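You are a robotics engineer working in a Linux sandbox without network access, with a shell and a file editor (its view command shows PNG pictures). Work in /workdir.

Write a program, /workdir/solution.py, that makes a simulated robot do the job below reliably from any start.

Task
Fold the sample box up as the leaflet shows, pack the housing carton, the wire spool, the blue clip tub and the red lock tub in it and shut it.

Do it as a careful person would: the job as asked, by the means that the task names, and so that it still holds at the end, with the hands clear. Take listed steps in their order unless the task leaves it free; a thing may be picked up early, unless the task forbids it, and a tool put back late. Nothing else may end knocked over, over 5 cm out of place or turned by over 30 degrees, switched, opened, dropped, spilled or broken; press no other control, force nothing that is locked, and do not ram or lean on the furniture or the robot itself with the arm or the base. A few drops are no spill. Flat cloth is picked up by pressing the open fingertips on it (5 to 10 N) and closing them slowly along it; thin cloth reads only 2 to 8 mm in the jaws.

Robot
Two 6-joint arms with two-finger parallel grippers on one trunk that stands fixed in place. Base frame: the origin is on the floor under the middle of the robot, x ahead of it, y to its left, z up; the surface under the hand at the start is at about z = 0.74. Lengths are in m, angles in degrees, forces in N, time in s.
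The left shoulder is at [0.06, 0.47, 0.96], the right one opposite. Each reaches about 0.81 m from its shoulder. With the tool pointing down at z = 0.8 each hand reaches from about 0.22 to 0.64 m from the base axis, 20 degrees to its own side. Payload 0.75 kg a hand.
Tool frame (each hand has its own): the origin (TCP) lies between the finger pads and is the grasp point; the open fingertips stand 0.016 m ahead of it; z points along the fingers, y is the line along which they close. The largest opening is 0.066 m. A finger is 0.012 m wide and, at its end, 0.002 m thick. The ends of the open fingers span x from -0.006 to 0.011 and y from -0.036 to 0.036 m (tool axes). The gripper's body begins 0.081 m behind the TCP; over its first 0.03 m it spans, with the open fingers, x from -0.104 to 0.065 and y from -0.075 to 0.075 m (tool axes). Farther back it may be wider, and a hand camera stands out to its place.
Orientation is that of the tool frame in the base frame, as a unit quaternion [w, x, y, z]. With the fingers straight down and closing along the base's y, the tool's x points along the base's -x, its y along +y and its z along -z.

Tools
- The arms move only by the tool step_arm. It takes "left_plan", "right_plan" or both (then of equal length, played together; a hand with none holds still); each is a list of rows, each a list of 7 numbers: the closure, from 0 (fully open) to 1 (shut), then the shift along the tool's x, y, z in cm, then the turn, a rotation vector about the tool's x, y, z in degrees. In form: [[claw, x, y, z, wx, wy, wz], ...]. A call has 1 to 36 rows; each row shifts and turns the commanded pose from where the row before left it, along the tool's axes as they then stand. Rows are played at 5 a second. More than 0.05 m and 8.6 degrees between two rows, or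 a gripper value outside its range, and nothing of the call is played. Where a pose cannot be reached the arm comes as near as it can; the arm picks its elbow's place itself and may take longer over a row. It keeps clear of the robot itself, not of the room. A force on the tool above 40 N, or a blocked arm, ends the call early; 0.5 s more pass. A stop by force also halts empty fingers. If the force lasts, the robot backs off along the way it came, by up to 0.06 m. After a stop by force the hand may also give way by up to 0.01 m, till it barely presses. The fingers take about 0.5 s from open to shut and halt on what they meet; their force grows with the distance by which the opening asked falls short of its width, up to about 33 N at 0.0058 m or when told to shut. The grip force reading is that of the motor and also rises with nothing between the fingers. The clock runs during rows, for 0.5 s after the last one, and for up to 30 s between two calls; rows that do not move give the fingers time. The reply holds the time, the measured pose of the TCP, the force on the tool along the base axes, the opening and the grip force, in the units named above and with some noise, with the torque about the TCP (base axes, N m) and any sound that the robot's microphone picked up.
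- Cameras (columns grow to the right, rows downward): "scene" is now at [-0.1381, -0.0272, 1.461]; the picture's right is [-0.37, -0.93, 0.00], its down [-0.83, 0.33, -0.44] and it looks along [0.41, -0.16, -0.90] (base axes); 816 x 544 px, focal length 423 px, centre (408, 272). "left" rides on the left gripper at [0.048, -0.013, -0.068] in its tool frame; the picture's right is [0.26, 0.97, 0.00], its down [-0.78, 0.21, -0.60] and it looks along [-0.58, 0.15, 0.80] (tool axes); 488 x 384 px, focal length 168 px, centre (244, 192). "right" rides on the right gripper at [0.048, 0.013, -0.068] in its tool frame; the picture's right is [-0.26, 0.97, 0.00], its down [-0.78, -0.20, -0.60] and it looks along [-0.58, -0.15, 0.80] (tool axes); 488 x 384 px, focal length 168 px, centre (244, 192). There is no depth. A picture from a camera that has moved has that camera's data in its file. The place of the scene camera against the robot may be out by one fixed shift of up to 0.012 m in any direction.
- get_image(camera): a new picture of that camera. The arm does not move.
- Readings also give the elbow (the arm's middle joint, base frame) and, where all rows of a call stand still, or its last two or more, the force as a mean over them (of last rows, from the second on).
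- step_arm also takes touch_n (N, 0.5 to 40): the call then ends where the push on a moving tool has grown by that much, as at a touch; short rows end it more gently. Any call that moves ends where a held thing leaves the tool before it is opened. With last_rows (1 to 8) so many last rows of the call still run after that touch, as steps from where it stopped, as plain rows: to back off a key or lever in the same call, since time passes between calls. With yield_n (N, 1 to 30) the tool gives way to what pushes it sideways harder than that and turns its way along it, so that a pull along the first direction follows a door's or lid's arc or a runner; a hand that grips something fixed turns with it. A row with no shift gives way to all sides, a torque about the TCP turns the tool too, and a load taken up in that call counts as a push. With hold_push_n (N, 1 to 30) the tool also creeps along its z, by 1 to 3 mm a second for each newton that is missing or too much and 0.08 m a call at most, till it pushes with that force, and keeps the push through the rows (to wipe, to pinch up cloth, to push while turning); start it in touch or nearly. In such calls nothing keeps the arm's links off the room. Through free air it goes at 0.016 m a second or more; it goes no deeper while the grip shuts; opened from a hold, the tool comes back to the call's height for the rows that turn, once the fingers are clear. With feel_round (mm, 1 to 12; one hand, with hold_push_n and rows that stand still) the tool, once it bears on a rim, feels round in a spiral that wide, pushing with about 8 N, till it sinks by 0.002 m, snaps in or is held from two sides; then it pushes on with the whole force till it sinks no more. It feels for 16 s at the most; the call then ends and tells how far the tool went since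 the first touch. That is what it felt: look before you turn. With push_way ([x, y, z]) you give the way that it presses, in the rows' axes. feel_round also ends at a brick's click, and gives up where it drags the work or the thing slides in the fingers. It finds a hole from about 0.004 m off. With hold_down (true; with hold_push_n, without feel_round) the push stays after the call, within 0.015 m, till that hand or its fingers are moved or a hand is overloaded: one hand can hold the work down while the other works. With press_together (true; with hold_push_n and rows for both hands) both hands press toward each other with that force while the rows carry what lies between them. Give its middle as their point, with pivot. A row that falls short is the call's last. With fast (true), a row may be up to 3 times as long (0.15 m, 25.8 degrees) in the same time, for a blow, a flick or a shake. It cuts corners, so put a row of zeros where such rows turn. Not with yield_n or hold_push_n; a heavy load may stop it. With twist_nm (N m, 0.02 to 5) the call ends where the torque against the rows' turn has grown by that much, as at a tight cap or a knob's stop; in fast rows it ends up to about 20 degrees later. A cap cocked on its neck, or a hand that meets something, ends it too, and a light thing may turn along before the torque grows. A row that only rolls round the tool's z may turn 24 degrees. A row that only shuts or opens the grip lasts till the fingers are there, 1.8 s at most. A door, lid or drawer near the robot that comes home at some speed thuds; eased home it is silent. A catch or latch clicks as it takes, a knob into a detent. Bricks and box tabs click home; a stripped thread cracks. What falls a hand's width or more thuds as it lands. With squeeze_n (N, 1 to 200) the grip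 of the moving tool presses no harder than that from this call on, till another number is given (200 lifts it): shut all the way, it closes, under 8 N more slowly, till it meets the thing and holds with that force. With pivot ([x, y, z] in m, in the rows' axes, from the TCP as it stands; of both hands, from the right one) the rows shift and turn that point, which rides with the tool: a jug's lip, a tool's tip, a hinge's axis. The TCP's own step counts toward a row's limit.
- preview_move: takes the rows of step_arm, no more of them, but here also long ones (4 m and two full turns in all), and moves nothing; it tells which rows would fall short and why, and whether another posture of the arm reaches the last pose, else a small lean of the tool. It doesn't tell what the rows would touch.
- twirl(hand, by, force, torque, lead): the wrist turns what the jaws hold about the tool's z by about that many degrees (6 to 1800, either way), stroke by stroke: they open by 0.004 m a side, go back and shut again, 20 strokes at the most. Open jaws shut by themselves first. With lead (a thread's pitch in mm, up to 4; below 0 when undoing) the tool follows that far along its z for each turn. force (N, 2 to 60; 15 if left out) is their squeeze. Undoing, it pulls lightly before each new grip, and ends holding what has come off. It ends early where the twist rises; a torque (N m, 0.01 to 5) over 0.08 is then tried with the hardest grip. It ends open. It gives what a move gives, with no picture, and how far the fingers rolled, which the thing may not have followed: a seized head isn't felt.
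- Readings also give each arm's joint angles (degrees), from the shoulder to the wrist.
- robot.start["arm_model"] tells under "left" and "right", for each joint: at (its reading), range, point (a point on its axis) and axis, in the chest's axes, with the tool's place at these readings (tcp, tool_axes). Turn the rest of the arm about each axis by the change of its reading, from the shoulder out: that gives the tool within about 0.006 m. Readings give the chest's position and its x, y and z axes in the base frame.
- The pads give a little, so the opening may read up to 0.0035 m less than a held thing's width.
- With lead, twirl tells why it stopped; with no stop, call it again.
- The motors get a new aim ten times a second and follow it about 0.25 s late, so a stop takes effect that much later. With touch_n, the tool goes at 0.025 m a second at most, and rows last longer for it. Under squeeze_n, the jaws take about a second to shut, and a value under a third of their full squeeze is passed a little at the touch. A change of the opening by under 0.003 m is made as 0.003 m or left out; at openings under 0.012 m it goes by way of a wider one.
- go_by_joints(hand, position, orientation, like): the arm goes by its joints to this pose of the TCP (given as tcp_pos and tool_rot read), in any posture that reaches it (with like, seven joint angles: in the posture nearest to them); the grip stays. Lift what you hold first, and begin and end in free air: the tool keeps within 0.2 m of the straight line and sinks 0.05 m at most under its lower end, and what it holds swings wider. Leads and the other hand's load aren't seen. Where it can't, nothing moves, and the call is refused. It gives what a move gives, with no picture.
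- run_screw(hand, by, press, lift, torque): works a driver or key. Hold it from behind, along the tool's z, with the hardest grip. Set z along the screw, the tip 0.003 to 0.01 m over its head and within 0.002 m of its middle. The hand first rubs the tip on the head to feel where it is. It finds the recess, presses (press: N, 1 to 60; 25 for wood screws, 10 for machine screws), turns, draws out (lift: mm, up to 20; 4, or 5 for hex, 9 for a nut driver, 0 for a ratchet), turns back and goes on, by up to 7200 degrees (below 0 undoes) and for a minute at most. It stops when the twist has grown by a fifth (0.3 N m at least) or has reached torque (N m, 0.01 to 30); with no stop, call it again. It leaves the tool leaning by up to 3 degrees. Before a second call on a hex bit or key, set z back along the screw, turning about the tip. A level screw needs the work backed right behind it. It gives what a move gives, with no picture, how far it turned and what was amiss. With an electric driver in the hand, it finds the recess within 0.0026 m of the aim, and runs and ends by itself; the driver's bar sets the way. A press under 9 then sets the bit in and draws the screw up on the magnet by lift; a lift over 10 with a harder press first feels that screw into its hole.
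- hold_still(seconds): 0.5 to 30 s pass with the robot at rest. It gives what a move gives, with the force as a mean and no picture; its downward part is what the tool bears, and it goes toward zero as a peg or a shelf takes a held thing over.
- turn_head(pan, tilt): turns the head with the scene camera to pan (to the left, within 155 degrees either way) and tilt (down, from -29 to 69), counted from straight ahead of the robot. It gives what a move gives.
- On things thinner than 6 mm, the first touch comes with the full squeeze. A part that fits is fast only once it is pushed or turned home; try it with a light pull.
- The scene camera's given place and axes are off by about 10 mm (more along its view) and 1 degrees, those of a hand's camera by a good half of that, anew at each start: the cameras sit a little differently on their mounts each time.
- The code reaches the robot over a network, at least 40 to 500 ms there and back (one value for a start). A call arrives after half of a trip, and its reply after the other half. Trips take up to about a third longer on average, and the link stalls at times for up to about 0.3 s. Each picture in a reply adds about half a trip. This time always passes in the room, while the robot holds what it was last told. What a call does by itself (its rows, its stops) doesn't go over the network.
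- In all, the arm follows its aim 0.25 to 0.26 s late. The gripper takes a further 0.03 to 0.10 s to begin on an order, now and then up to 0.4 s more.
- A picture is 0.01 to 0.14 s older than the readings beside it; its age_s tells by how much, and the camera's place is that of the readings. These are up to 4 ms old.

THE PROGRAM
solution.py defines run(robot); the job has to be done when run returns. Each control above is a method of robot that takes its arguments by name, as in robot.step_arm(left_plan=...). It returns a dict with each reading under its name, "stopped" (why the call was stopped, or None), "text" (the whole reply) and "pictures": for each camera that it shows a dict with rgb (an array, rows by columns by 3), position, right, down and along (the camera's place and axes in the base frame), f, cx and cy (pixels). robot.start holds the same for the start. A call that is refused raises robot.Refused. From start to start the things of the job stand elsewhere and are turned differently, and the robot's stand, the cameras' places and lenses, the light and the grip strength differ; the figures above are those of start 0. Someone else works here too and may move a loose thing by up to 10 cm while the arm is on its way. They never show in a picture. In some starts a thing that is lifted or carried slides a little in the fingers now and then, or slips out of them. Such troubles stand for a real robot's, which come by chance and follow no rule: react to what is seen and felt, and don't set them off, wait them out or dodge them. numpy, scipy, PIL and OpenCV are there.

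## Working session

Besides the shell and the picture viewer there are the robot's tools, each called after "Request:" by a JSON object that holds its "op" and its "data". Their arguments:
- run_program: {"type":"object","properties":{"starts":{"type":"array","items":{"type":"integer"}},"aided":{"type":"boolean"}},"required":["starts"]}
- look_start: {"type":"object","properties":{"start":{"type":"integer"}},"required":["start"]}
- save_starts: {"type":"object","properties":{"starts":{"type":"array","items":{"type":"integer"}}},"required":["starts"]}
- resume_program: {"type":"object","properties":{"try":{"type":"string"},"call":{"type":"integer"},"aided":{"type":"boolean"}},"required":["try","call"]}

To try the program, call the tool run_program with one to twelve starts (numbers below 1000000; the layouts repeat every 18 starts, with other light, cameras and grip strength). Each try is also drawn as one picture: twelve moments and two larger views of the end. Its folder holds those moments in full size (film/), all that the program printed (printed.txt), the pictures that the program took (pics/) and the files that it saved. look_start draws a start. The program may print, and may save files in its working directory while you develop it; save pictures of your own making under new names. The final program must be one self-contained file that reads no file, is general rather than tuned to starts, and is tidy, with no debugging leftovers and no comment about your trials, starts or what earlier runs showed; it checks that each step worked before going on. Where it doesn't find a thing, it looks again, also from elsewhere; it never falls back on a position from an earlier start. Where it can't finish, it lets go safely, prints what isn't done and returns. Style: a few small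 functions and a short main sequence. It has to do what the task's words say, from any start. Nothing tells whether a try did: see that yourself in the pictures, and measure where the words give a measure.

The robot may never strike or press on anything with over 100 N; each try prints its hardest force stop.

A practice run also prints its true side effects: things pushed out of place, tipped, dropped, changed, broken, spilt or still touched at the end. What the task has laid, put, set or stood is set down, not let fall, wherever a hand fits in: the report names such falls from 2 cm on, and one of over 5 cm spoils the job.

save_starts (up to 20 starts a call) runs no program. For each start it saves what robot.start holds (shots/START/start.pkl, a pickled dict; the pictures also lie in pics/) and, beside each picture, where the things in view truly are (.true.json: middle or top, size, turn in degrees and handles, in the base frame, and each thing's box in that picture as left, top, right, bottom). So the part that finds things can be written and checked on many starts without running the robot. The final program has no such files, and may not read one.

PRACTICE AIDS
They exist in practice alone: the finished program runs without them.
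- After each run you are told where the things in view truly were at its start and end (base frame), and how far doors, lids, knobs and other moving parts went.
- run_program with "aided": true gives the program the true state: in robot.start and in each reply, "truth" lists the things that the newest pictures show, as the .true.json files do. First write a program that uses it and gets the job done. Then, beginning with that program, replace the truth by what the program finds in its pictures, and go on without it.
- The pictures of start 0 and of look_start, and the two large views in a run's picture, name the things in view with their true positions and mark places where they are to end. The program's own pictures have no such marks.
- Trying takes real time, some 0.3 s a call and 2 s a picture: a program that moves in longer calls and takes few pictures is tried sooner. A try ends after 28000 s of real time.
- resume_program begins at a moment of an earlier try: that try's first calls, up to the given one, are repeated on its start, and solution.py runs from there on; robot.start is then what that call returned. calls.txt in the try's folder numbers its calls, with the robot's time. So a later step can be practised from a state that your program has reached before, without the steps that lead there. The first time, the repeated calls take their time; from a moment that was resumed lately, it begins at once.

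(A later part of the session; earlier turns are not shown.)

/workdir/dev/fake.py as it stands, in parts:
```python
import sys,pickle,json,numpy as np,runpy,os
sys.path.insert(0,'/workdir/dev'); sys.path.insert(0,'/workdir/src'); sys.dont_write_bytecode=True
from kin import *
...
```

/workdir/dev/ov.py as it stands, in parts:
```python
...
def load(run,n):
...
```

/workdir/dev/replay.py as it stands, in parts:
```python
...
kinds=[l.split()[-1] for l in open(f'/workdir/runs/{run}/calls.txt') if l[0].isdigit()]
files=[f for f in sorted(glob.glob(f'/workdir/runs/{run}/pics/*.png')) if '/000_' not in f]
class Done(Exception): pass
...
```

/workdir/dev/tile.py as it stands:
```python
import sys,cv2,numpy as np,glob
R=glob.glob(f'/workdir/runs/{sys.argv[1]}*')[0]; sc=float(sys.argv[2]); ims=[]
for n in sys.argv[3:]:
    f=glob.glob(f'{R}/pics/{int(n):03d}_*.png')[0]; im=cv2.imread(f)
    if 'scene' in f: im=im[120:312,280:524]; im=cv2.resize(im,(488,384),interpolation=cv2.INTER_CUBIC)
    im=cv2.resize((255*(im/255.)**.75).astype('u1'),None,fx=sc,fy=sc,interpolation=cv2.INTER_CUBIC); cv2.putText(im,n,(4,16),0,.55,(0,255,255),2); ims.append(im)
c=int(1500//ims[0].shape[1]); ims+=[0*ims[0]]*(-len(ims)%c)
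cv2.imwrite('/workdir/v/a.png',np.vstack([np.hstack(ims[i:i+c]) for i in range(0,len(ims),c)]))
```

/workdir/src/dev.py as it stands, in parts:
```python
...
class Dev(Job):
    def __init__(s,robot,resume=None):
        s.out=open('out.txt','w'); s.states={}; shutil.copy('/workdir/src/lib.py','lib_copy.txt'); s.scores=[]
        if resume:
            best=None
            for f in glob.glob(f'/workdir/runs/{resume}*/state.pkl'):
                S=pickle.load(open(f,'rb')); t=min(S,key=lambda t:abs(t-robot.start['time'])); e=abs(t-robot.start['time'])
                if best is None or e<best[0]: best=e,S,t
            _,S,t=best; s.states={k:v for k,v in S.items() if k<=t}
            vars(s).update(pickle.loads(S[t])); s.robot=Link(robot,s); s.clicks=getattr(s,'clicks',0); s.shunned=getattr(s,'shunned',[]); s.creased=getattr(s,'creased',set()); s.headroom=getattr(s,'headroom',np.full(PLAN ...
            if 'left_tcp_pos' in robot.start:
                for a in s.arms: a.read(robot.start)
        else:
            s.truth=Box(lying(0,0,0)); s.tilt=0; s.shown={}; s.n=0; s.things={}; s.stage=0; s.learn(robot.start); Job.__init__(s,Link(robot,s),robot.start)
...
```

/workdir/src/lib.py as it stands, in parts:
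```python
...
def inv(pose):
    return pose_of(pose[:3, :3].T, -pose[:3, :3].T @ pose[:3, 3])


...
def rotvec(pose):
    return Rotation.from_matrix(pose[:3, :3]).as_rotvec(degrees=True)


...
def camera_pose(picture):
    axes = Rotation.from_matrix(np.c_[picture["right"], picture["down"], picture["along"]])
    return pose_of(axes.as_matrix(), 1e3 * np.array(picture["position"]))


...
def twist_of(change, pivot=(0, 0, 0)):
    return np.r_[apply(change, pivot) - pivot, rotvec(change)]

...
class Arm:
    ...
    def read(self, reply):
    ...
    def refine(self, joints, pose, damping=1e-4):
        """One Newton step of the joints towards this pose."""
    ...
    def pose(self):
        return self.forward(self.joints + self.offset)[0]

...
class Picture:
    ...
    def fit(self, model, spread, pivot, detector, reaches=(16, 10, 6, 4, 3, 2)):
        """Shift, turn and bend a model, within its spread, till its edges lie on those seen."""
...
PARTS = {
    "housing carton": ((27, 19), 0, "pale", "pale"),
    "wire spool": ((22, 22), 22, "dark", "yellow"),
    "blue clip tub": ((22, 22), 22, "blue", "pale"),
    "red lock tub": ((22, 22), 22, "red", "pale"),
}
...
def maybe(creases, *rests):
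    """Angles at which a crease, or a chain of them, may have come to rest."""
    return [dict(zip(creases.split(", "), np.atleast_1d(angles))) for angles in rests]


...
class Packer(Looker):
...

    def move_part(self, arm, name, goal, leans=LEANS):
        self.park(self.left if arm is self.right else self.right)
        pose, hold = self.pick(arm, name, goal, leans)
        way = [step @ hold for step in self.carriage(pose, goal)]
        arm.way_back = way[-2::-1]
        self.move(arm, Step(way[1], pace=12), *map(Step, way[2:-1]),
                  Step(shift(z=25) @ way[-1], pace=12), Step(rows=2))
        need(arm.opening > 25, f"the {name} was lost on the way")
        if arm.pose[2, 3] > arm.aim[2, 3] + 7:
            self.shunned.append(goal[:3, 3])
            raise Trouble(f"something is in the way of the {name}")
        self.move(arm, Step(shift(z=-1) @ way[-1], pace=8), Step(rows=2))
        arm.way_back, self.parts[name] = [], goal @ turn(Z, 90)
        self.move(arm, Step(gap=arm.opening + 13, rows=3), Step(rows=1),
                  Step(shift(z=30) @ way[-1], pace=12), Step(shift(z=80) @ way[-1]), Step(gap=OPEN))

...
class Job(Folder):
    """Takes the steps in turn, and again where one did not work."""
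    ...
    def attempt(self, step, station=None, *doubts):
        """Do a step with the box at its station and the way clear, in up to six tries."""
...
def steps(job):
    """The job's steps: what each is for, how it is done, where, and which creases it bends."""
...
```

Request:
{"op": "run_program", "data": {"starts": [1715,1806,1915,2007,2117,2210]}}

```text
start 1715: the program ran to its end; ended at 900 s after 412 calls; force stops 0; side effects: none; picture: runs/086_start1715/film.png
truly, at the start (base frame, m): sample box middle [0.419, -0.222, 0.741], turned 165.0 degrees; housing carton middle [0.499, 0.229, 0.751], turned 120.0 degrees; sample box inside top [0.419, -0.224, 0.743], turned 165.0 degrees; wire spool middle [0.31, 0.235, 0.751], turned -68.0 degrees; blue clip tub middle [0.288, 0.085, 0.751], turned -121.0 degrees; red lock tub middle [0.376, 0.114, 0.751], turned 26.0 degrees; sample box right side middle [0.313, -0.195, 0.741], turned to 0.0 degrees (shut 90.0, open 0.0); sample box right front ear middle [0.34, -0.091, 0.741], turned to -0.0 degrees (shut 90.0, open 0.0); black test lead middle [0.348, 0.329, 0.743]; sample box front wall middle [0.446, -0.12, 0.741], turned to -0.0 degrees (shut 90.0, open 0.0); sample box wall top middle [0.453, -0.094, 0.741], turned to -0.0 degrees (shut 90.0, open 0.0); black lead plug middle [0.467, 0.306, 0.746], turned -90.0 degrees; sample box right back ear middle [0.287, -0.296, 0.741], turned to 0.0 degrees (shut 90.0, open 0.0); sample box inner wall middle [0.459, -0.069, 0.741], turned to 0.0 degrees (shut 90.0, open 0.0); sample box back wall middle [0.393, -0.324, 0.741], turned to -0.0 degrees (shut 90.0, open 0.0); black lead plug middle [0.467, 0.352, 0.746], turned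 -90.0 degrees
truly, at the end (base frame, m): sample box middle [0.337, -0.031, 0.741], turned 178.0 degrees; housing carton middle [0.366, -0.066, 0.754], turned 88.0 degrees; sample box inside top [0.337, -0.033, 0.743], turned 178.0 degrees; wire spool middle [0.303, -0.065, 0.754], turned -118.0 degrees; blue clip tub middle [0.369, -0.003, 0.754], turned -152.0 degrees; red lock tub middle [0.305, -0.001, 0.754], turned -17.0 degrees; red test lead middle [0.348, 0.427, 0.743]; black test lead middle [0.348, 0.329, 0.743]; red lead plug middle [0.467, 0.404, 0.746], turned -90.0 degrees; red lead plug middle [0.467, 0.45, 0.746], turned -90.0 degrees; black lead plug middle [0.467, 0.352, 0.746], turned -90.0 degrees; green lead plug middle [0.467, 0.502, 0.746], turned -90.0 degrees; black lead plug middle [0.467, 0.306, 0.746], turned -90.0 degrees; orange t-shirt middle [0.411, -0.649, 0.77], its own corners (two of the hem, then the upper outer ends) [[0.357, -0.667, 0.741], [0.369, -0.604, 0.741], [0.398, -0.553, 0.741], [0.457, -0.671, 0.745]], the middle of its top edge [0.4, -0.596, 0.771], 21% lying open; sample box right back ear middle [0.273, -0.108, 0.765], turned to 89.4 degrees (shut 90.0, open 0.0); sample box back wall middle [0.334, -0.114, 0.765], turned to 87.3 degrees (shut 90.0, open 0.0)
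truly, parts that move: sample box right side turns from 90 (shut) to 0 (open) degrees: 0 at the start, 0 to 146.6 on the way, 89.2 at the end; sample box right front ear turns from 90 (shut) to 0 (open) degrees: -0 at the start, -23.5 to 145.4 on the way, 89.6 at the end; sample box front wall turns from 90 (shut) to 0 (open) degrees: -0 at the start, -3.4 to 90.8 on the way, 89.4 at the end; sample box wall top turns from 90 (shut) to 0 (open) degrees: -0 at the start, -0.3 to 97.3 on the way, 88.6 at the end; sample box right back ear turns from 90 (shut) to 0 (open) degrees: 0 at the start, -23.8 to 158.3 on the way, 89.4 at the end; sample box inner wall turns from 90 (shut) to 0 (open) degrees: 0 at the start, 0 to 109.7 on the way, 90.5 at the end; sample box back wall turns from 90 (shut) to 0 (open) degrees: -0 at the start, -3.2 to 90.5 on the way, 87.3 at the end; sample box left side turns from 90 (shut) to 0 (open) degrees: 0 at the start, 0 to 141.7 on the way, 89.2 at the end
Trouble: the near front ear does not stay folded
The box is folded, packed and shut.

start 1806: the program ran to its end; ended at 1015 s after 433 calls; force stops 2, the hardest at 40 N; side effects: none; picture: runs/086_start1806/film.png
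truly, at the start (base frame, m): sample box middle [0.395, -0.155, 0.741], turned -153.0 degrees; housing carton middle [0.492, 0.177, 0.751], turned -29.0 degrees; sample box inside top [0.396, -0.156, 0.743], turned -153.0 degrees; wire spool middle [0.499, 0.044, 0.751], turned -35.0 degrees; blue clip tub middle [0.578, 0.235, 0.751], turned -132.0 degrees; red lock tub middle [0.326, 0.135, 0.751], turned -49.0 degrees; sample box inner wall middle [0.324, -0.013, 0.741], turned to 0.0 degrees (shut 90.0, open 0.0); sample box right front ear middle [0.249, -0.108, 0.741], turned to -0.0 degrees (shut 90.0, open 0.0); sample box wall top middle [0.336, -0.037, 0.741], turned to -0.0 degrees (shut 90.0, open 0.0); sample box left front ear middle [0.445, -0.01, 0.741], turned to -0.0 degrees (shut 90.0, open 0.0); sample box front wall middle [0.348, -0.061, 0.741], turned to -0.0 degrees (shut 90.0, open 0.0); sample box right side middle [0.296, -0.204, 0.741], turned to 0.0 degrees (shut 90.0, open 0.0); sample box right back ear middle [0.344, -0.298, 0.741], turned to 0.0 degrees (shut 90.0, open 0.0); black test lead middle [0.398, 0.379, 0.743]; sample box back wall middle [0.442, -0.249, 0.741], turned to -0.0 degrees (shut 90.0, open 0.0); sample box left side middle [0.494, -0.106, 0.741], turned to 0.0 degrees (shut 90.0, open 0.0)
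truly, at the end (base frame, m): sample box middle [0.336, -0.032, 0.741], turned 178.0 degrees; housing carton middle [0.365, -0.068, 0.754], turned -92.0 degrees; sample box inside top [0.336, -0.033, 0.743], turned 178.0 degrees; wire spool middle [0.301, -0.065, 0.754], turned -83.0 degrees; blue clip tub middle [0.368, -0.004, 0.754], turned 161.0 degrees; red lock tub middle [0.304, 0.0, 0.754], turned -88.0 degrees; black test lead middle [0.398, 0.379, 0.743]; red test lead middle [0.398, 0.477, 0.743]; orange t-shirt middle [0.461, -0.599, 0.77], its own corners (two of the hem, then the upper outer ends) [[0.407, -0.617, 0.741], [0.419, -0.554, 0.741], [0.448, -0.503, 0.741], [0.507, -0.621, 0.745]], the middle of its top edge [0.45, -0.546, 0.771], 21% lying open; black lead plug middle [0.517, 0.402, 0.746], turned -90.0 degrees; red lead plug middle [0.517, 0.454, 0.746], turned -90.0 degrees; black lead plug middle [0.517, 0.356, 0.746], turned -90.0 degrees; sample box right back ear middle [0.273, -0.108, 0.765], turned to 90.0 degrees (shut 90.0, open 0.0); red lead plug middle [0.517, 0.5, 0.746], turned -90.0 degrees; sample box back wall middle [0.333, -0.114, 0.765], turned to 87.6 degrees (shut 90.0, open 0.0)
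truly, parts that move: sample box inner wall turns from 90 (shut) to 0 (open) degrees: 0 at the start, 0 to 108.3 on the way, 89.5 at the end; sample box right front ear turns from 90 (shut) to 0 (open) degrees: -0 at the start, -22.3 to 145.5 on the way, 89.6 at the end; sample box wall top turns from 90 (shut) to 0 (open) degrees: -0 at the start, -0.3 to 97.6 on the way, 89.6 at the end; sample box left front ear turns from 90 (shut) to 0 (open) degrees: -0 at the start, -11.5 to 143.2 on the way, 83.7 at the end; sample box front wall turns from 90 (shut) to 0 (open) degrees: -0 at the start, -4.1 to 90.9 on the way, 89.4 at the end; sample box right side turns from 90 (shut) to 0 (open) degrees: 0 at the start, 0 to 146.2 on the way, 89.2 at the end; sample box right back ear turns from 90 (shut) to 0 (open) degrees: 0 at the start, -22.7 to 158.2 on the way, 90 at the end; sample box back wall turns from 90 (shut) to 0 (open) degrees: -0 at the start, -1.7 to 90.5 on the way, 87.6 at the end
Trouble: the inner wall did not come down
Trouble: the inner wall did not come down
The box is folded, packed and shut.

start 1915: the program ran to its end; ended at 1036 s after 421 calls; force stops 1, the hardest at 40 N; side effects: none; picture: runs/086_start1915/film.png
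truly, at the start (base frame, m): sample box middle [0.517, -0.185, 0.741], turned -180.0 degrees; housing carton middle [0.325, -0.167, 0.751], turned 40.0 degrees; sample box inside top [0.517, -0.187, 0.743], turned -180.0 degrees; wire spool middle [0.434, 0.085, 0.751], turned 128.0 degrees; blue clip tub middle [0.531, 0.151, 0.751], turned 6.0 degrees; red lock tub middle [0.447, 0.165, 0.751], turned 1.0 degrees; sample box right side middle [0.406, -0.186, 0.741], turned to 0.0 degrees (shut 90.0, open 0.0); sample box right front ear middle [0.406, -0.078, 0.741], turned to -0.0 degrees (shut 90.0, open 0.0); sample box right back ear middle [0.407, -0.29, 0.741], turned to 0.0 degrees (shut 90.0, open 0.0); black test lead middle [0.348, 0.329, 0.743]; sample box front wall middle [0.516, -0.08, 0.741], turned to -0.0 degrees (shut 90.0, open 0.0); sample box wall top middle [0.516, -0.053, 0.741], turned to -0.0 degrees (shut 90.0, open 0.0); black lead plug middle [0.467, 0.306, 0.746], turned -90.0 degrees; sample box inner wall middle [0.516, -0.027, 0.741], turned to 0.0 degrees (shut 90.0, open 0.0); sample box back wall middle [0.517, -0.291, 0.741], turned to -0.0 degrees (shut 90.0, open 0.0); black lead plug middle [0.467, 0.352, 0.746], turned -90.0 degrees
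truly, at the end (base frame, m): sample box middle [0.343, -0.035, 0.741], turned 176.0 degrees; housing carton middle [0.376, -0.004, 0.754], turned 86.0 degrees; sample box inside top [0.343, -0.037, 0.743], turned 176.0 degrees; wire spool middle [0.371, -0.071, 0.754], turned 79.0 degrees; blue clip tub middle [0.308, -0.067, 0.754], turned -54.0 degrees; red lock tub middle [0.312, -0.003, 0.754], turned -57.0 degrees; red test lead middle [0.348, 0.427, 0.743]; black test lead middle [0.348, 0.329, 0.743]; red lead plug middle [0.467, 0.404, 0.746], turned -90.0 degrees; red lead plug middle [0.467, 0.45, 0.746], turned -90.0 degrees; black lead plug middle [0.467, 0.352, 0.746], turned -90.0 degrees; green lead plug middle [0.467, 0.502, 0.746], turned -90.0 degrees; black lead plug middle [0.467, 0.306, 0.746], turned -90.0 degrees; orange t-shirt middle [0.411, -0.649, 0.77], its own corners (two of the hem, then the upper outer ends) [[0.357, -0.667, 0.741], [0.369, -0.604, 0.741], [0.398, -0.553, 0.741], [0.457, -0.671, 0.745]], the middle of its top edge [0.4, -0.596, 0.771], 21% lying open; sample box right back ear middle [0.278, -0.109, 0.765], turned to 89.4 degrees (shut 90.0, open 0.0); sample box back wall middle [0.338, -0.118, 0.765], turned to 87.3 degrees (shut 90.0, open 0.0)
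truly, parts that move: sample box right side turns from 90 (shut) to 0 (open) degrees: 0 at the start, 0 to 146.4 on the way, 89.2 at the end; sample box right front ear turns from 90 (shut) to 0 (open) degrees: -0 at the start, -23 to 145.6 on the way, 89.6 at the end; sample box right back ear turns from 90 (shut) to 0 (open) degrees: 0 at the start, -23.3 to 157.5 on the way, 89.4 at the end; sample box front wall turns from 90 (shut) to 0 (open) degrees: -0 at the start, -2.5 to 90.8 on the way, 89.4 at the end; sample box wall top turns from 90 (shut) to 0 (open) degrees: -0 at the start, -0.3 to 97.8 on the way, 89.3 at the end; sample box inner wall turns from 90 (shut) to 0 (open) degrees: 0 at the start, 0 to 108.5 on the way, 89.8 at the end; sample box back wall turns from 90 (shut) to 0 (open) degrees: -0 at the start, -4.3 to 90.5 on the way, 87.3 at the end; sample box right lid wing turns from 90 (shut) to 0 (open) degrees: 0 at the start, 0 to 148.7 on the way, 88.1 at the end
Trouble: stopped in row 1 (right hand): the force on the tool passed its limit at 40 N (the readings are from after the stop); the commanded pose is now the measured one
The box is folded, packed and shut.

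start 2007: the program ran to its end; ended at 921 s after 414 calls; force stops 0; side effects: none; picture: runs/086_start2007/film.png
truly, at the start (base frame, m): sample box middle [0.444, -0.294, 0.741], turned 145.0 degrees; housing carton middle [0.302, 0.057, 0.751], turned 2.0 degrees; sample box inside top [0.443, -0.295, 0.743], turned 145.0 degrees; wire spool middle [0.538, -0.026, 0.751], turned -67.0 degrees; blue clip tub middle [0.299, 0.18, 0.751], turned -149.0 degrees; red lock tub middle [0.502, 0.11, 0.751], turned -172.0 degrees; black lead plug middle [0.417, 0.256, 0.746], turned -90.0 degrees; black lead plug middle [0.417, 0.302, 0.746], turned -90.0 degrees; black test lead middle [0.298, 0.279, 0.743]; red lead plug middle [0.417, 0.354, 0.746], turned -90.0 degrees; sample box right side middle [0.353, -0.231, 0.741], turned to 0.0 degrees (shut 90.0, open 0.0); red test lead middle [0.298, 0.377, 0.743]; red lead plug middle [0.417, 0.4, 0.746], turned -90.0 degrees; sample box back wall middle [0.383, -0.38, 0.741], turned to -0.0 degrees (shut 90.0, open 0.0); sample box front wall middle [0.504, -0.208, 0.741], turned to -0.0 degrees (shut 90.0, open 0.0); sample box right back ear middle [0.294, -0.317, 0.741], turned to 0.0 degrees (shut 90.0, open 0.0)
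truly, at the end (base frame, m): sample box middle [0.331, -0.03, 0.741], turned 177.0 degrees; housing carton middle [0.357, -0.07, 0.754], turned -91.0 degrees; sample box inside top [0.331, -0.032, 0.743], turned 177.0 degrees; wire spool middle [0.294, -0.068, 0.754], turned -93.0 degrees; blue clip tub middle [0.362, -0.009, 0.754], turned 176.0 degrees; red lock tub middle [0.297, -0.003, 0.754], turned 135.0 degrees; red test lead middle [0.298, 0.377, 0.743]; black test lead middle [0.298, 0.279, 0.743]; red lead plug middle [0.417, 0.4, 0.746], turned -90.0 degrees; green lead plug middle [0.417, 0.452, 0.746], turned -90.0 degrees; red lead plug middle [0.417, 0.354, 0.746], turned -90.0 degrees; black lead plug middle [0.417, 0.302, 0.746], turned -90.0 degrees; black lead plug middle [0.417, 0.256, 0.746], turned -90.0 degrees; orange t-shirt middle [0.361, -0.699, 0.77], its own corners (two of the hem, then the upper outer ends) [[0.307, -0.717, 0.741], [0.319, -0.654, 0.741], [0.348, -0.603, 0.741], [0.407, -0.721, 0.745]], the middle of its top edge [0.35, -0.646, 0.771], 21% lying open; sample box right back ear middle [0.267, -0.106, 0.765], turned to 89.4 degrees (shut 90.0, open 0.0); sample box back wall middle [0.327, -0.113, 0.765], turned to 87.3 degrees (shut 90.0, open 0.0)
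truly, parts that move: sample box right side turns from 90 (shut) to 0 (open) degrees: 0 at the start, 0 to 145.4 on the way, 89.3 at the end; sample box back wall turns from 90 (shut) to 0 (open) degrees: -0 at the start, -1.4 to 90.5 on the way, 87.3 at the end; sample box front wall turns from 90 (shut) to 0 (open) degrees: -0 at the start, -3.1 to 91.2 on the way, 89.4 at the end; sample box right back ear turns from 90 (shut) to 0 (open) degrees: 0 at the start, -20.7 to 157.1 on the way, 89.4 at the end; sample box right front ear turns from 90 (shut) to 0 (open) degrees: -0 at the start, -20.4 to 146.2 on the way, 89.6 at the end; sample box wall top turns from 90 (shut) to 0 (open) degrees: -0 at the start, -0.4 to 97.3 on the way, 90.6 at the end; sample box left side turns from 90 (shut) to 0 (open) degrees: 0 at the start, 0 to 141.9 on the way, 89.3 at the end; sample box inner wall turns from 90 (shut) to 0 (open) degrees: 0 at the start, 0 to 110.5 on the way, 89.1 at the end
Trouble: the hand missed the blue clip tub
The box is folded, packed and shut.

start 2117: the program ran to its end; ended at 898 s after 390 calls; force stops 0; side effects: none; picture: runs/086_start2117/film.png
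truly, at the start (base frame, m): sample box middle [0.38, -0.273, 0.741], turned 149.0 degrees; housing carton middle [0.543, 0.16, 0.751], turned 7.0 degrees; sample box inside top [0.379, -0.275, 0.743], turned 149.0 degrees; wire spool middle [0.308, 0.141, 0.751], turned -15.0 degrees; blue clip tub middle [0.362, 0.002, 0.751], turned 57.0 degrees; red lock tub middle [0.276, -0.046, 0.751], turned -47.0 degrees; sample box right side middle [0.285, -0.217, 0.741], turned to 0.0 degrees (shut 90.0, open 0.0); sample box front wall middle [0.434, -0.183, 0.741], turned to -0.0 degrees (shut 90.0, open 0.0); sample box right front ear middle [0.34, -0.125, 0.741], turned to -0.0 degrees (shut 90.0, open 0.0); sample box wall top middle [0.448, -0.16, 0.741], turned to -0.0 degrees (shut 90.0, open 0.0); sample box back wall middle [0.327, -0.364, 0.741], turned to -0.0 degrees (shut 90.0, open 0.0); sample box right back ear middle [0.232, -0.308, 0.741], turned to 0.0 degrees (shut 90.0, open 0.0); sample box inner wall middle [0.461, -0.137, 0.741], turned to 0.0 degrees (shut 90.0, open 0.0); sample box left side middle [0.475, -0.329, 0.741], turned to 0.0 degrees (shut 90.0, open 0.0); sample box left front ear middle [0.53, -0.237, 0.741], turned to -0.0 degrees (shut 90.0, open 0.0); black lead plug middle [0.417, 0.256, 0.746], turned -90.0 degrees
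truly, at the end (base frame, m): sample box middle [0.34, -0.023, 0.741], turned 178.0 degrees; housing carton middle [0.367, -0.062, 0.754], turned -92.0 degrees; sample box inside top [0.34, -0.025, 0.743], turned 178.0 degrees; wire spool middle [0.304, -0.059, 0.754], turned -55.0 degrees; blue clip tub middle [0.371, 0.003, 0.754], turned 22.0 degrees; red lock tub middle [0.305, 0.005, 0.754], turned -53.0 degrees; red test lead middle [0.298, 0.377, 0.743]; black test lead middle [0.298, 0.279, 0.743]; red lead plug middle [0.417, 0.4, 0.746], turned -90.0 degrees; green lead plug middle [0.417, 0.452, 0.746], turned -90.0 degrees; red lead plug middle [0.417, 0.354, 0.746], turned -90.0 degrees; black lead plug middle [0.417, 0.302, 0.746], turned -90.0 degrees; black lead plug middle [0.417, 0.256, 0.746], turned -90.0 degrees; orange t-shirt middle [0.361, -0.699, 0.77], its own corners (two of the hem, then the upper outer ends) [[0.307, -0.717, 0.741], [0.319, -0.654, 0.741], [0.349, -0.602, 0.741], [0.407, -0.72, 0.745]], the middle of its top edge [0.35, -0.646, 0.771], 21% lying open; sample box right back ear middle [0.277, -0.1, 0.765], turned to 89.4 degrees (shut 90.0, open 0.0); sample box back wall middle [0.338, -0.106, 0.765], turned to 87.3 degrees (shut 90.0, open 0.0)
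truly, parts that move: sample box right side turns from 90 (shut) to 0 (open) degrees: 0 at the start, 0 to 146.3 on the way, 89.2 at the end; sample box front wall turns from 90 (shut) to 0 (open) degrees: -0 at the start, -2 to 90.8 on the way, 89.4 at the end; sample box right front ear turns from 90 (shut) to 0 (open) degrees: -0 at the start, -22.7 to 145.9 on the way, 89.6 at the end; sample box wall top turns from 90 (shut) to 0 (open) degrees: -0 at the start, -0.4 to 97.7 on the way, 89.7 at the end; sample box back wall turns from 90 (shut) to 0 (open) degrees: -0 at the start, -1.7 to 90.5 on the way, 87.3 at the end; sample box right back ear turns from 90 (shut) to 0 (open) degrees: 0 at the start, -23.1 to 157.5 on the way, 89.4 at the end; sample box inner wall turns from 90 (shut) to 0 (open) degrees: 0 at the start, 0 to 109.3 on the way, 89.5 at the end; sample box left side turns from 90 (shut) to 0 (open) degrees: 0 at the start, 0 to 142.3 on the way, 89.3 at the end
The box is folded, packed and shut.

start 2210: the program ran to its end; ended at 615 s after 267 calls; force stops 0; side effects: none; picture: runs/086_start2210/film.png
truly, at the start (base frame, m): sample box middle [0.377, -0.211, 0.741], turned 145.0 degrees; housing carton middle [0.513, 0.104, 0.751], turned -119.0 degrees; sample box inside top [0.376, -0.212, 0.743], turned 145.0 degrees; wire spool middle [0.378, 0.039, 0.751], turned 30.0 degrees; blue clip tub middle [0.432, 0.174, 0.751], turned -150.0 degrees; red lock tub middle [0.276, 0.058, 0.751], turned 143.0 degrees; sample box right side middle [0.287, -0.148, 0.741], turned to 0.0 degrees (shut 90.0, open 0.0); sample box back wall middle [0.317, -0.297, 0.741], turned to -0.0 degrees (shut 90.0,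 open 0.0); sample box front wall middle [0.437, -0.124, 0.741], turned to -0.0 degrees (shut 90.0, open 0.0); sample box left side middle [0.468, -0.274, 0.741], turned to 0.0 degrees (shut 90.0, open 0.0); sample box right back ear middle [0.227, -0.234, 0.741], turned to 0.0 degrees (shut 90.0, open 0.0); sample box wall top middle [0.453, -0.102, 0.741], turned to -0.0 degrees (shut 90.0, open 0.0); sample box right front ear middle [0.348, -0.06, 0.741], turned to -0.0 degrees (shut 90.0, open 0.0); sample box left back ear middle [0.408, -0.36, 0.741], turned to 0.0 degrees (shut 90.0, open 0.0); sample box inner wall middle [0.468, -0.081, 0.741], turned to 0.0 degrees (shut 90.0, open 0.0); sample box left front ear middle [0.529, -0.185, 0.741], turned to -0.0 degrees (shut 90.0, open 0.0)
truly, at the end (base frame, m): sample box middle [0.338, -0.028, 0.742], turned 180.0 degrees; housing carton middle [0.513, 0.104, 0.751], turned -119.0 degrees; sample box inside top [0.338, -0.03, 0.743], turned 180.0 degrees; wire spool middle [0.566, 0.155, 0.751], turned 51.0 degrees; blue clip tub middle [0.426, 0.192, 0.751], turned -149.0 degrees; red lock tub middle [0.503, 0.177, 0.751], turned 172.0 degrees; red test lead middle [0.348, 0.377, 0.743]; sample box lid flap middle [0.335, -0.329, 0.742], turned to 0.0 degrees (shut 90.0, open 0.0); black test lead middle [0.348, 0.279, 0.743]; sample box right lid wing middle [0.236, -0.236, 0.742], turned to 0.2 degrees (shut 90.0, open 0.0); sample box lid middle [0.336, -0.234, 0.741], turned to 0.0 degrees (shut 90.0, open 0.0); red lead plug middle [0.467, 0.4, 0.746], turned -90.0 degrees; green lead plug middle [0.467, 0.452, 0.746], turned -90.0 degrees; red lead plug middle [0.467, 0.354, 0.746], turned -90.0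 degrees; black lead plug middle [0.467, 0.302, 0.746], turned -90.0 degrees; sample box right back ear middle [0.244, -0.132, 0.765], turned to -12.4 degrees (shut 90.0, open 0.0)
truly, parts that move: sample box right side turns from 90 (shut) to 0 (open) degrees: 0 at the start, 0 to 148.1 on the way, 87.8 at the end; sample box back wall turns from 90 (shut) to 0 (open) degrees: -0 at the start, -0.7 to 0.5 on the way, -0 at the end; sample box front wall turns from 90 (shut) to 0 (open) degrees: -0 at the start, -0.7 to 0.6 on the way, 0 at the end; sample box left side turns from 90 (shut) to 0 (open) degrees: 0 at the start, 0 to 143.4 on the way, 84.4 at the end; sample box right back ear turns from 90 (shut) to 0 (open) degrees: 0 at the start, -27.8 to 0.4 on the way, -12.4 at the end; sample box wall top turns from 90 (shut) to 0 (open) degrees: -0 at the start, -0.4 to 0.1 on the way, -0.1 at the end; sample box right front ear turns from 90 (shut) to 0 (open) degrees: -0 at the start, -27.8 to 0.4 on the way, -12.2 at the end; sample box left back ear turns from 90 (shut) to 0 (open) degrees: 0 at the start, -15.2 to 0.4 on the way, -2.6 at the end
Trouble: the near side does not stay folded
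Trouble: the right hand lost the card
Trouble: the right hand lost the card
Trouble: the right hand lost the card
Trouble: the right hand lost the card
Trouble: the right hand lost the card
Not done: square the sides and fold in the back ears; fold in the front ears; fold and lock the front wall; fold the back wall, the wings and the flap; pack the parts; shut the lid
```

```bash
cd /workdir; cp v/a.png v/ends085.png; ls runs/086_start2210/pics | grep png | tail -36 | tr '\n' ' '; echo; awk 'NR>1{printf "%s:%s:%.1f ", $1, substr($4,1,2), $2-p} {p=$2}' runs/086_start2210/calls.txt | tr ' ' '\n' | sed -n '165,268p' | tr '\n' ' '
```

```text
173_left.png 175_left.png 177_scene.png 178_scene.png 181_left.png 185_right.png 192_right.png 199_scene.png 201_right.png 203_scene.png 206_left.png 210_right.png 217_right.png 220_right.png 227_right.png 230_right.png 237_scene.png 239_right.png 241_scene.png 244_left.png 248_right.png 255_scene.png 257_right.png 259_scene.png 262_left.png 266_right.png 272_scene.png 274_right.png 276_scene.png 279_left.png 283_right.png 289_scene.png 291_right.png 293_scene.png 296_left.png 300_right.png 
166:go:7.9 167:ge:0.3 168:go:4.9 169:ge:0.3 170:go:4.2 171:st:1.2 172:ge:0.3 173:st:2.8 174:go:2.0 175:st:1.5 176:ge:0.2 177:st:3.8 178:st:8.1 179:st:1.9 180:st:4.9 181:st:2.9 182:ge:0.3 183:go:2.1 184:st:1.0 185:ge:0.2 186:st:3.9 187:st:8.0 188:st:1.9 189:st:4.9 190:st:3.1 191:ge:0.3 192:go:2.8 193:st:1.5 194:ge:0.3 195:st:4.2 196:st:1.9 197:st:2.0 198:go:2.6 199:go:2.0 200:ge:0.3 201:go:7.6 202:ge:0.3 203:go:4.8 204:ge:0.3 205:go:4.4 206:st:1.2 207:ge:0.2 208:st:3.0 209:go:2.0 210:st:1.5 211:ge:0.3 212:st:3.8 213:st:2.0 214:st:2.0 215:go:2.6 216:go:2.0 217:ge:0.2 218:go:8.2 219:ge:0.2 220:go:5.0 221:ge:0.2 222:go:4.2 223:st:1.2 224:ge:0.3 225:st:2.8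 226:go:2.0 227:st:1.0 228:ge:0.2 229:st:4.1 230:st:1.9 231:st:2.0 232:go:2.6 233:go:2.0 234:ge:0.2 235:go:7.9 236:ge:0.3 237:go:5.1 238:ge:0.2 239:go:4.3 240:st:1.2 241:ge:0.2 242:st:2.9 243:go:2.0 244:st:1.0 245:ge:0.2 246:st:3.8 247:st:2.0 248:st:2.0 249:go:2.6 250:go:2.0 251:ge:0.2 252:go:9.0 253:ge:0.2 254:go:5.1 255:ge:0.3 256:go:4.2 257:st:1.2 258:ge:0.3 259:st:2.8 260:go:2.0 261:st:1.0 262:ge:0.3 263:st:4.5 264:st:1.9 265:st:2.0 266:go:2.6 267:go:1.9 
```

View /workdir/runs/086_start2210/film.png

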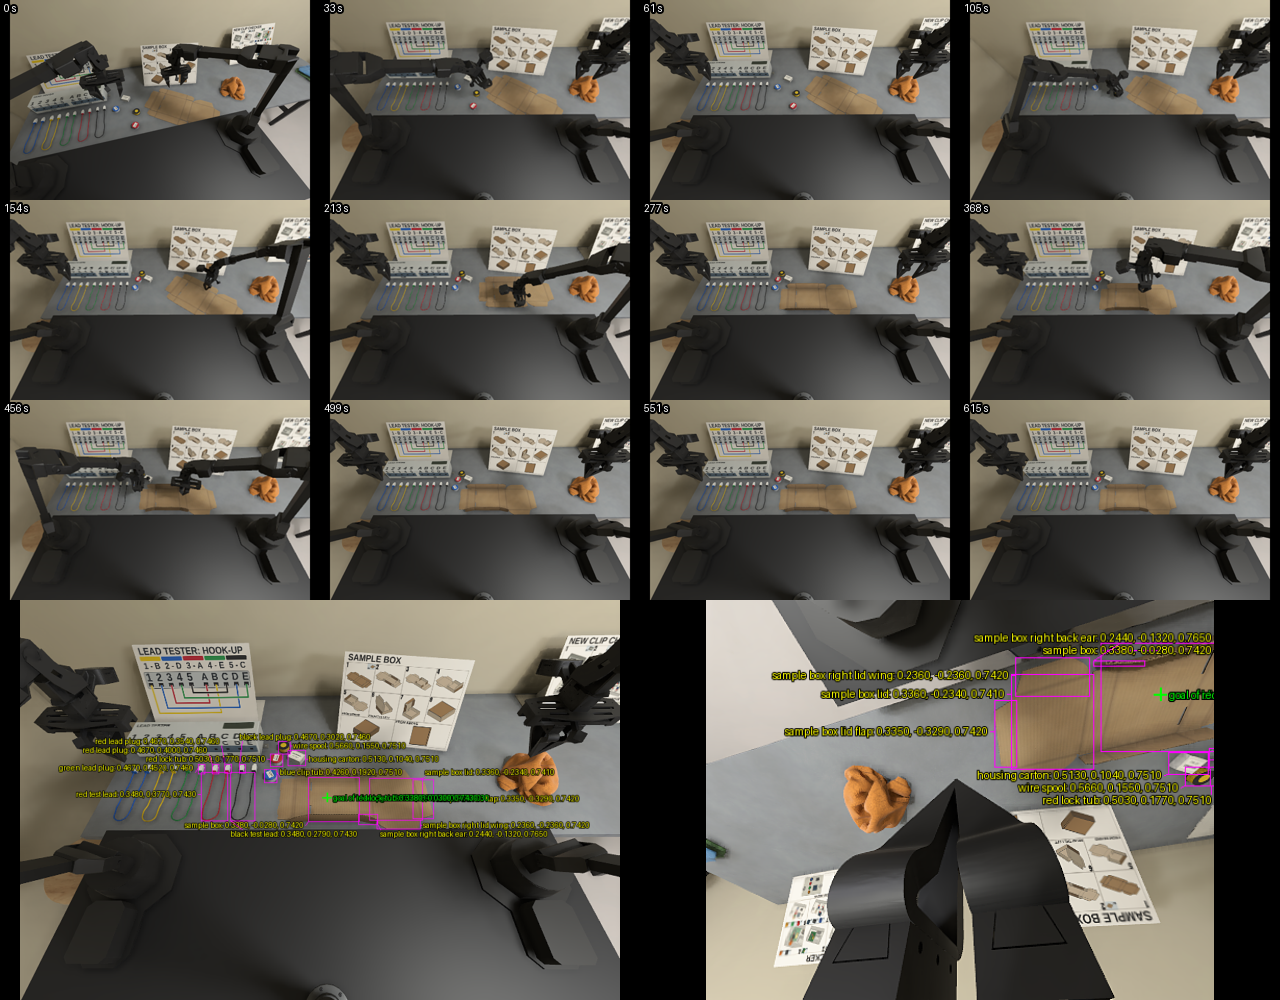

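Request:
{"op": "save_starts", "data": {"starts": [2210]}}

```text
shots/2210: start.pkl, pics/000_scene.true.json, pics/000_right.true.json, pics/000_left.true.json
```

```bash
cd /workdir && cat > dev/replay2.py <<'E'
# replays an unaided try on its pictures and prints the fits: replay2.py RUN START FIRSTPIC [lostpics...]
import sys,glob,json,pickle,numpy as np,cv2,traceback
sys.path.insert(0,'/workdir/dev'); sys.path.insert(0,'/workdir/src'); sys.dont_write_bytecode=True
import fake,lib
run,n,first=sys.argv[1],int(sys.argv[2]),int(sys.argv[3]); lost=set(map(int,sys.argv[4:]))
files=[f for f in sorted(glob.glob(f'/workdir/runs/{run}/pics/*.png')) if '/000_' not in f]
class Done(Exception): pass
class R(fake.Fake):
    last=0
    def check(s): pass
    @property
    def width(s):
        fr=[f for f,_ in traceback.walk_stack(None) if f.f_code.co_name in('pick','move_part')]
        if fr: return 2e-3*lib.PARTS[fr[0].f_locals['name']][0][1]
        return 0. if s.last in lost else .003
    def get_image(s,camera):
        if not files: raise Done
        f=files.pop(0); assert camera in f,(f,camera); s.last=int(f.split('/')[-1][:3])
        d=json.load(open(f[:-3]+'json')); d['rgb']=cv2.imread(f)[...,::-1].copy(); return dict(pictures={camera:d})
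short=lambda n:''.join(w[0] for w in n.split()) if ' ' in n else n
saved={}
class J(lib.Job):
    def glance(s,arm,*doubts,**k):
        before=s.box; ok=lib.Job.glance(s,arm,*doubts,**k)
        if r.last>=first:
            saved[r.last]=(s.pic,before,doubts,k,arm.pose,s.box)
            print(r.last,[f.name for f in traceback.extract_stack()][-2:-5:-1],ok,f'{s.sup:.2f}',s.box.pose[:3,3].round(1),lib.rotvec(s.box.pose).round(1),{short(k):round(v) for k,v in s.box.angles.items() if abs(v)>1})
        return ok
    def picture(s,arm): s.pic=lib.Job.picture(s,arm); return s.pic
    def note_fit(s,arm,picture,fit): s.sup=fit.support
r=R(n); job=J(r,r.start)
try:
    for i,st in enumerate(lib.steps(job)): job.attempt(*st[1:])
except (Done,lib.Trouble,AssertionError) as e: print('end',repr(e))
for a in job.arms: print(a.name,np.degrees(a.offset).round(1),lib.twist_of(a.mount@lib.inv(a.given_mount),a.mount[:3,3]).round(1))
pickle.dump(saved,open(f'/tmp/saved_{n}.pkl','wb'))
job.robot=None; job.brightest={}; job.pic=None; job.__class__=lib.Job; pickle.dump(job,open(f'/workdir/dev/job_{n}.pkl','wb'))
E
grep -n "note_fit" src/*.py | grep -v "lib.py\|dev.py"; time python3 dev/replay2.py 086_start2210 2210 130 230 248 266 283 300; python3 dev/tile.py 086_start2210 1.0 185 192 201 210 217 227 230 239 248
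```

```text
src/e_look.py:92:        self.note_fit(None, picture, fit)
src/e_look.py:158:        self.note_fit(arm, picture, fit)
src/e_look.py:169:            self.note_fit(arm, picture, fit)
src/e_look.py:176:    def note_fit(self, *a):
src/e_look.py:188:        self.note_fit(arm, picture, fit)
Trouble: the box is not where it should be
Trouble: the box is not where it should be
end AssertionError(('/workdir/runs/086_start2210/pics/125_right.png', 'scene'))
left [ 0.1  0.1 -0.3  0.5  0.3  1.8] [-6.5 -2.   6.   0.   0.4 -0.4]
right [ 0.2  0.1 -0.1 -0.2  0.2 -1.1] [10.2  2.8 -5.3 -0.4 -0.4 -0. ]
real	0m28.274s
user	0m27.926s
sys	0m0.248s
```

```bash
cd /workdir && ls runs/086_start2210/pics | grep png | head -56 | tr '\n' ' '; python3 dev/replay2.py 086_start2210 2210 0 230 248 266 283 300 | cut -c1-200
```

```text
000_left.png 000_right.png 000_scene.png 005_scene.png 007_right.png 010_right.png 012_right.png 015_right.png 017_right.png 020_right.png 024_left.png 026_left.png 029_left.png 031_left.png 034_left.png 036_left.png 039_scene.png 040_scene.png 041_scene.png 042_scene.png 046_left.png 056_left.png 067_left.png 079_right.png 091_right.png 101_right.png 109_right.png 112_scene.png 115_right.png 125_right.png 135_right.png 144_right.png 153_right.png 155_scene.png 156_scene.png 158_right.png 160_right.png 162_right.png 165_right.png 168_left.png 170_left.png 173_left.png 175_left.png 177_scene.png 178_scene.png 181_left.png 185_right.png 192_right.png 199_scene.png 201_right.png 203_scene.png 206_left.png 210_right.png 217_right.png 220_right.png 227_right.png 79 ['see', 'fold_side', '<lambda>'] True 0.88 [ 376.3 -210.9  741.1] [ -0.1  -0.  -34.9] {}
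91 ['see', 'flip', 'fold_side'] True 0.90 [ 373.4 -209.7  741.8] [  0.  -0. -36.] {'fs': 10}
101 ['see', 'flip', 'fold_side'] True 0.69 [ 369.4 -205.5  741.6] [  0.1   0.  -36.6] {'fs': -6}
109 ['see', 'flip', 'fold_side'] False 0.04 [ 369.4 -205.5  741.6] [  0.1   0.  -36.6] {'fs': -6}
Trouble: the box is not where it should be
115 ['see', 'inspect', 'recover'] False 0.00 [ 398.3 -158.8  741.5] [ 0.   0.  -1.8] {'fs': -6}
Trouble: the box is not where it should be
end AssertionError(('/workdir/runs/086_start2210/pics/125_right.png', 'scene'))
left [ 0.1  0.1 -0.3  0.5  0.3  1.8] [-6.5 -2.   6.   0.   0.4 -0.4]
right [ 0.2  0.1 -0.1 -0.2  0.2 -1.1] [10.2  2.8 -5.3 -0.4 -0.4 -0. ]
```

View /workdir/v/a.png

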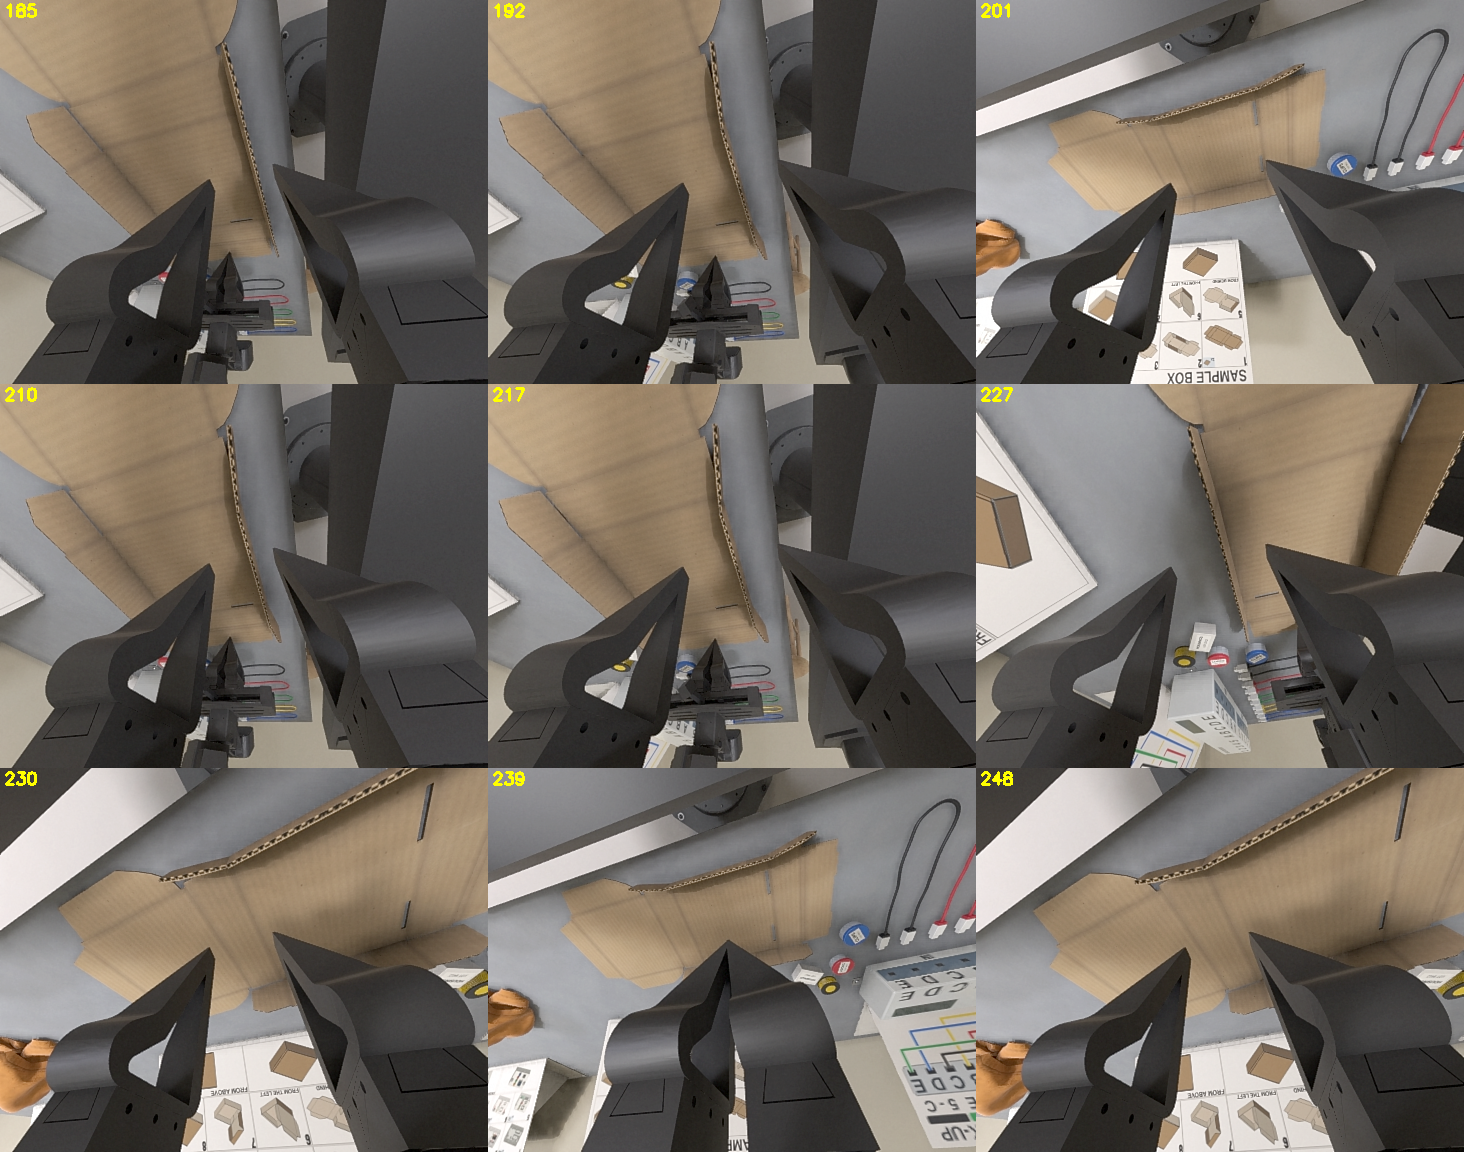

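```bash
cd /workdir && python3 - <<'E'
p='dev/replay2.py'; s=open(p).read()
s=s.replace("    def picture(s,arm): s.pic=","""    def picture(s,arm):
        if files and arm.name in files[0]:
            d=json.load(open(files[0][:-3]+'json'))
            for _ in range(8): arm.joints=arm.refine(arm.joints,lib.camera_pose(d)@lib.inv(arm.given_mount))
        s.pic=""")
open(p,'w').write(s)
E
python3 dev/replay2.py 086_start2210 2210 0 230 248 266 283 300 | cut -c1-200
```

```text
79 ['see', 'fold_side', '<lambda>'] True 0.89 [ 376.2 -211.   741.2] [ -0.1  -0.  -34.9] {}
91 ['see', 'flip', 'fold_side'] True 0.91 [ 373.7 -209.6  741.6] [  0.  -0. -36.] {'fs': 10}
101 ['see', 'flip', 'fold_side'] True 0.66 [ 369.7 -205.4  741.4] [  0.1   0.  -36.6] {'fs': -6}
109 ['see', 'flip', 'fold_side'] False 0.02 [ 369.7 -205.4  741.4] [  0.1   0.  -36.6] {'fs': -6}
Trouble: the box is not where it should be
115 ['see', 'inspect', 'recover'] True 0.92 [ 397.9 -160.3  741.3] [-0.1 -0.  -0.4] {'fs': 79}
end AssertionError(('/workdir/runs/086_start2210/pics/125_right.png', 'scene'))
left [ 0.1  0.  -0.2  0.5  0.3  1.8] [-6.5 -2.   6.1  0.   0.4 -0.4]
right [ 0.2  0.1 -0.  -0.2  0.3 -1.1] [10.2  2.8 -5.3 -0.4 -0.4 -0. ]
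```

```bash
cd /workdir && python3 - <<'E'
p='dev/replay2.py'; s=open(p).read()
s=s.replace("        before=s.box; ok=","        fl=[f for f,_ in traceback.walk_stack(None) if f.f_code.co_name=='flip']\n        if fl: doubts=[lib.maybe(fl[0].f_locals['name'],8,14,20,26,32,40)]\n        before=s.box; ok=")
open(p,'w').write(s)
E
python3 dev/replay2.py 086_start2210 2210 0 230 248 266 283 300 | cut -c1-200
```

```text
79 ['see', 'fold_side', '<lambda>'] True 0.89 [ 376.2 -211.   741.2] [ -0.1  -0.  -34.9] {}
91 ['see', 'flip', 'fold_side'] True 0.91 [ 373.7 -209.6  741.6] [  0.  -0. -36.] {'fs': 10}
101 ['see', 'flip', 'fold_side'] True 0.66 [ 369.7 -205.4  741.4] [  0.1   0.  -36.6] {'fs': -6}
109 ['see', 'flip', 'fold_side'] False 0.02 [ 369.7 -205.4  741.4] [  0.1   0.  -36.6] {'fs': -6}
Trouble: the box is not where it should be
115 ['see', 'inspect', 'recover'] True 0.92 [ 397.9 -160.3  741.3] [-0.1 -0.  -0.4] {'fs': 79}
end AssertionError(('/workdir/runs/086_start2210/pics/125_right.png', 'scene'))
left [ 0.1  0.  -0.2  0.5  0.3  1.8] [-6.5 -2.   6.1  0.   0.4 -0.4]
right [ 0.2  0.1 -0.  -0.2  0.3 -1.1] [10.2  2.8 -5.3 -0.4 -0.4 -0. ]
```

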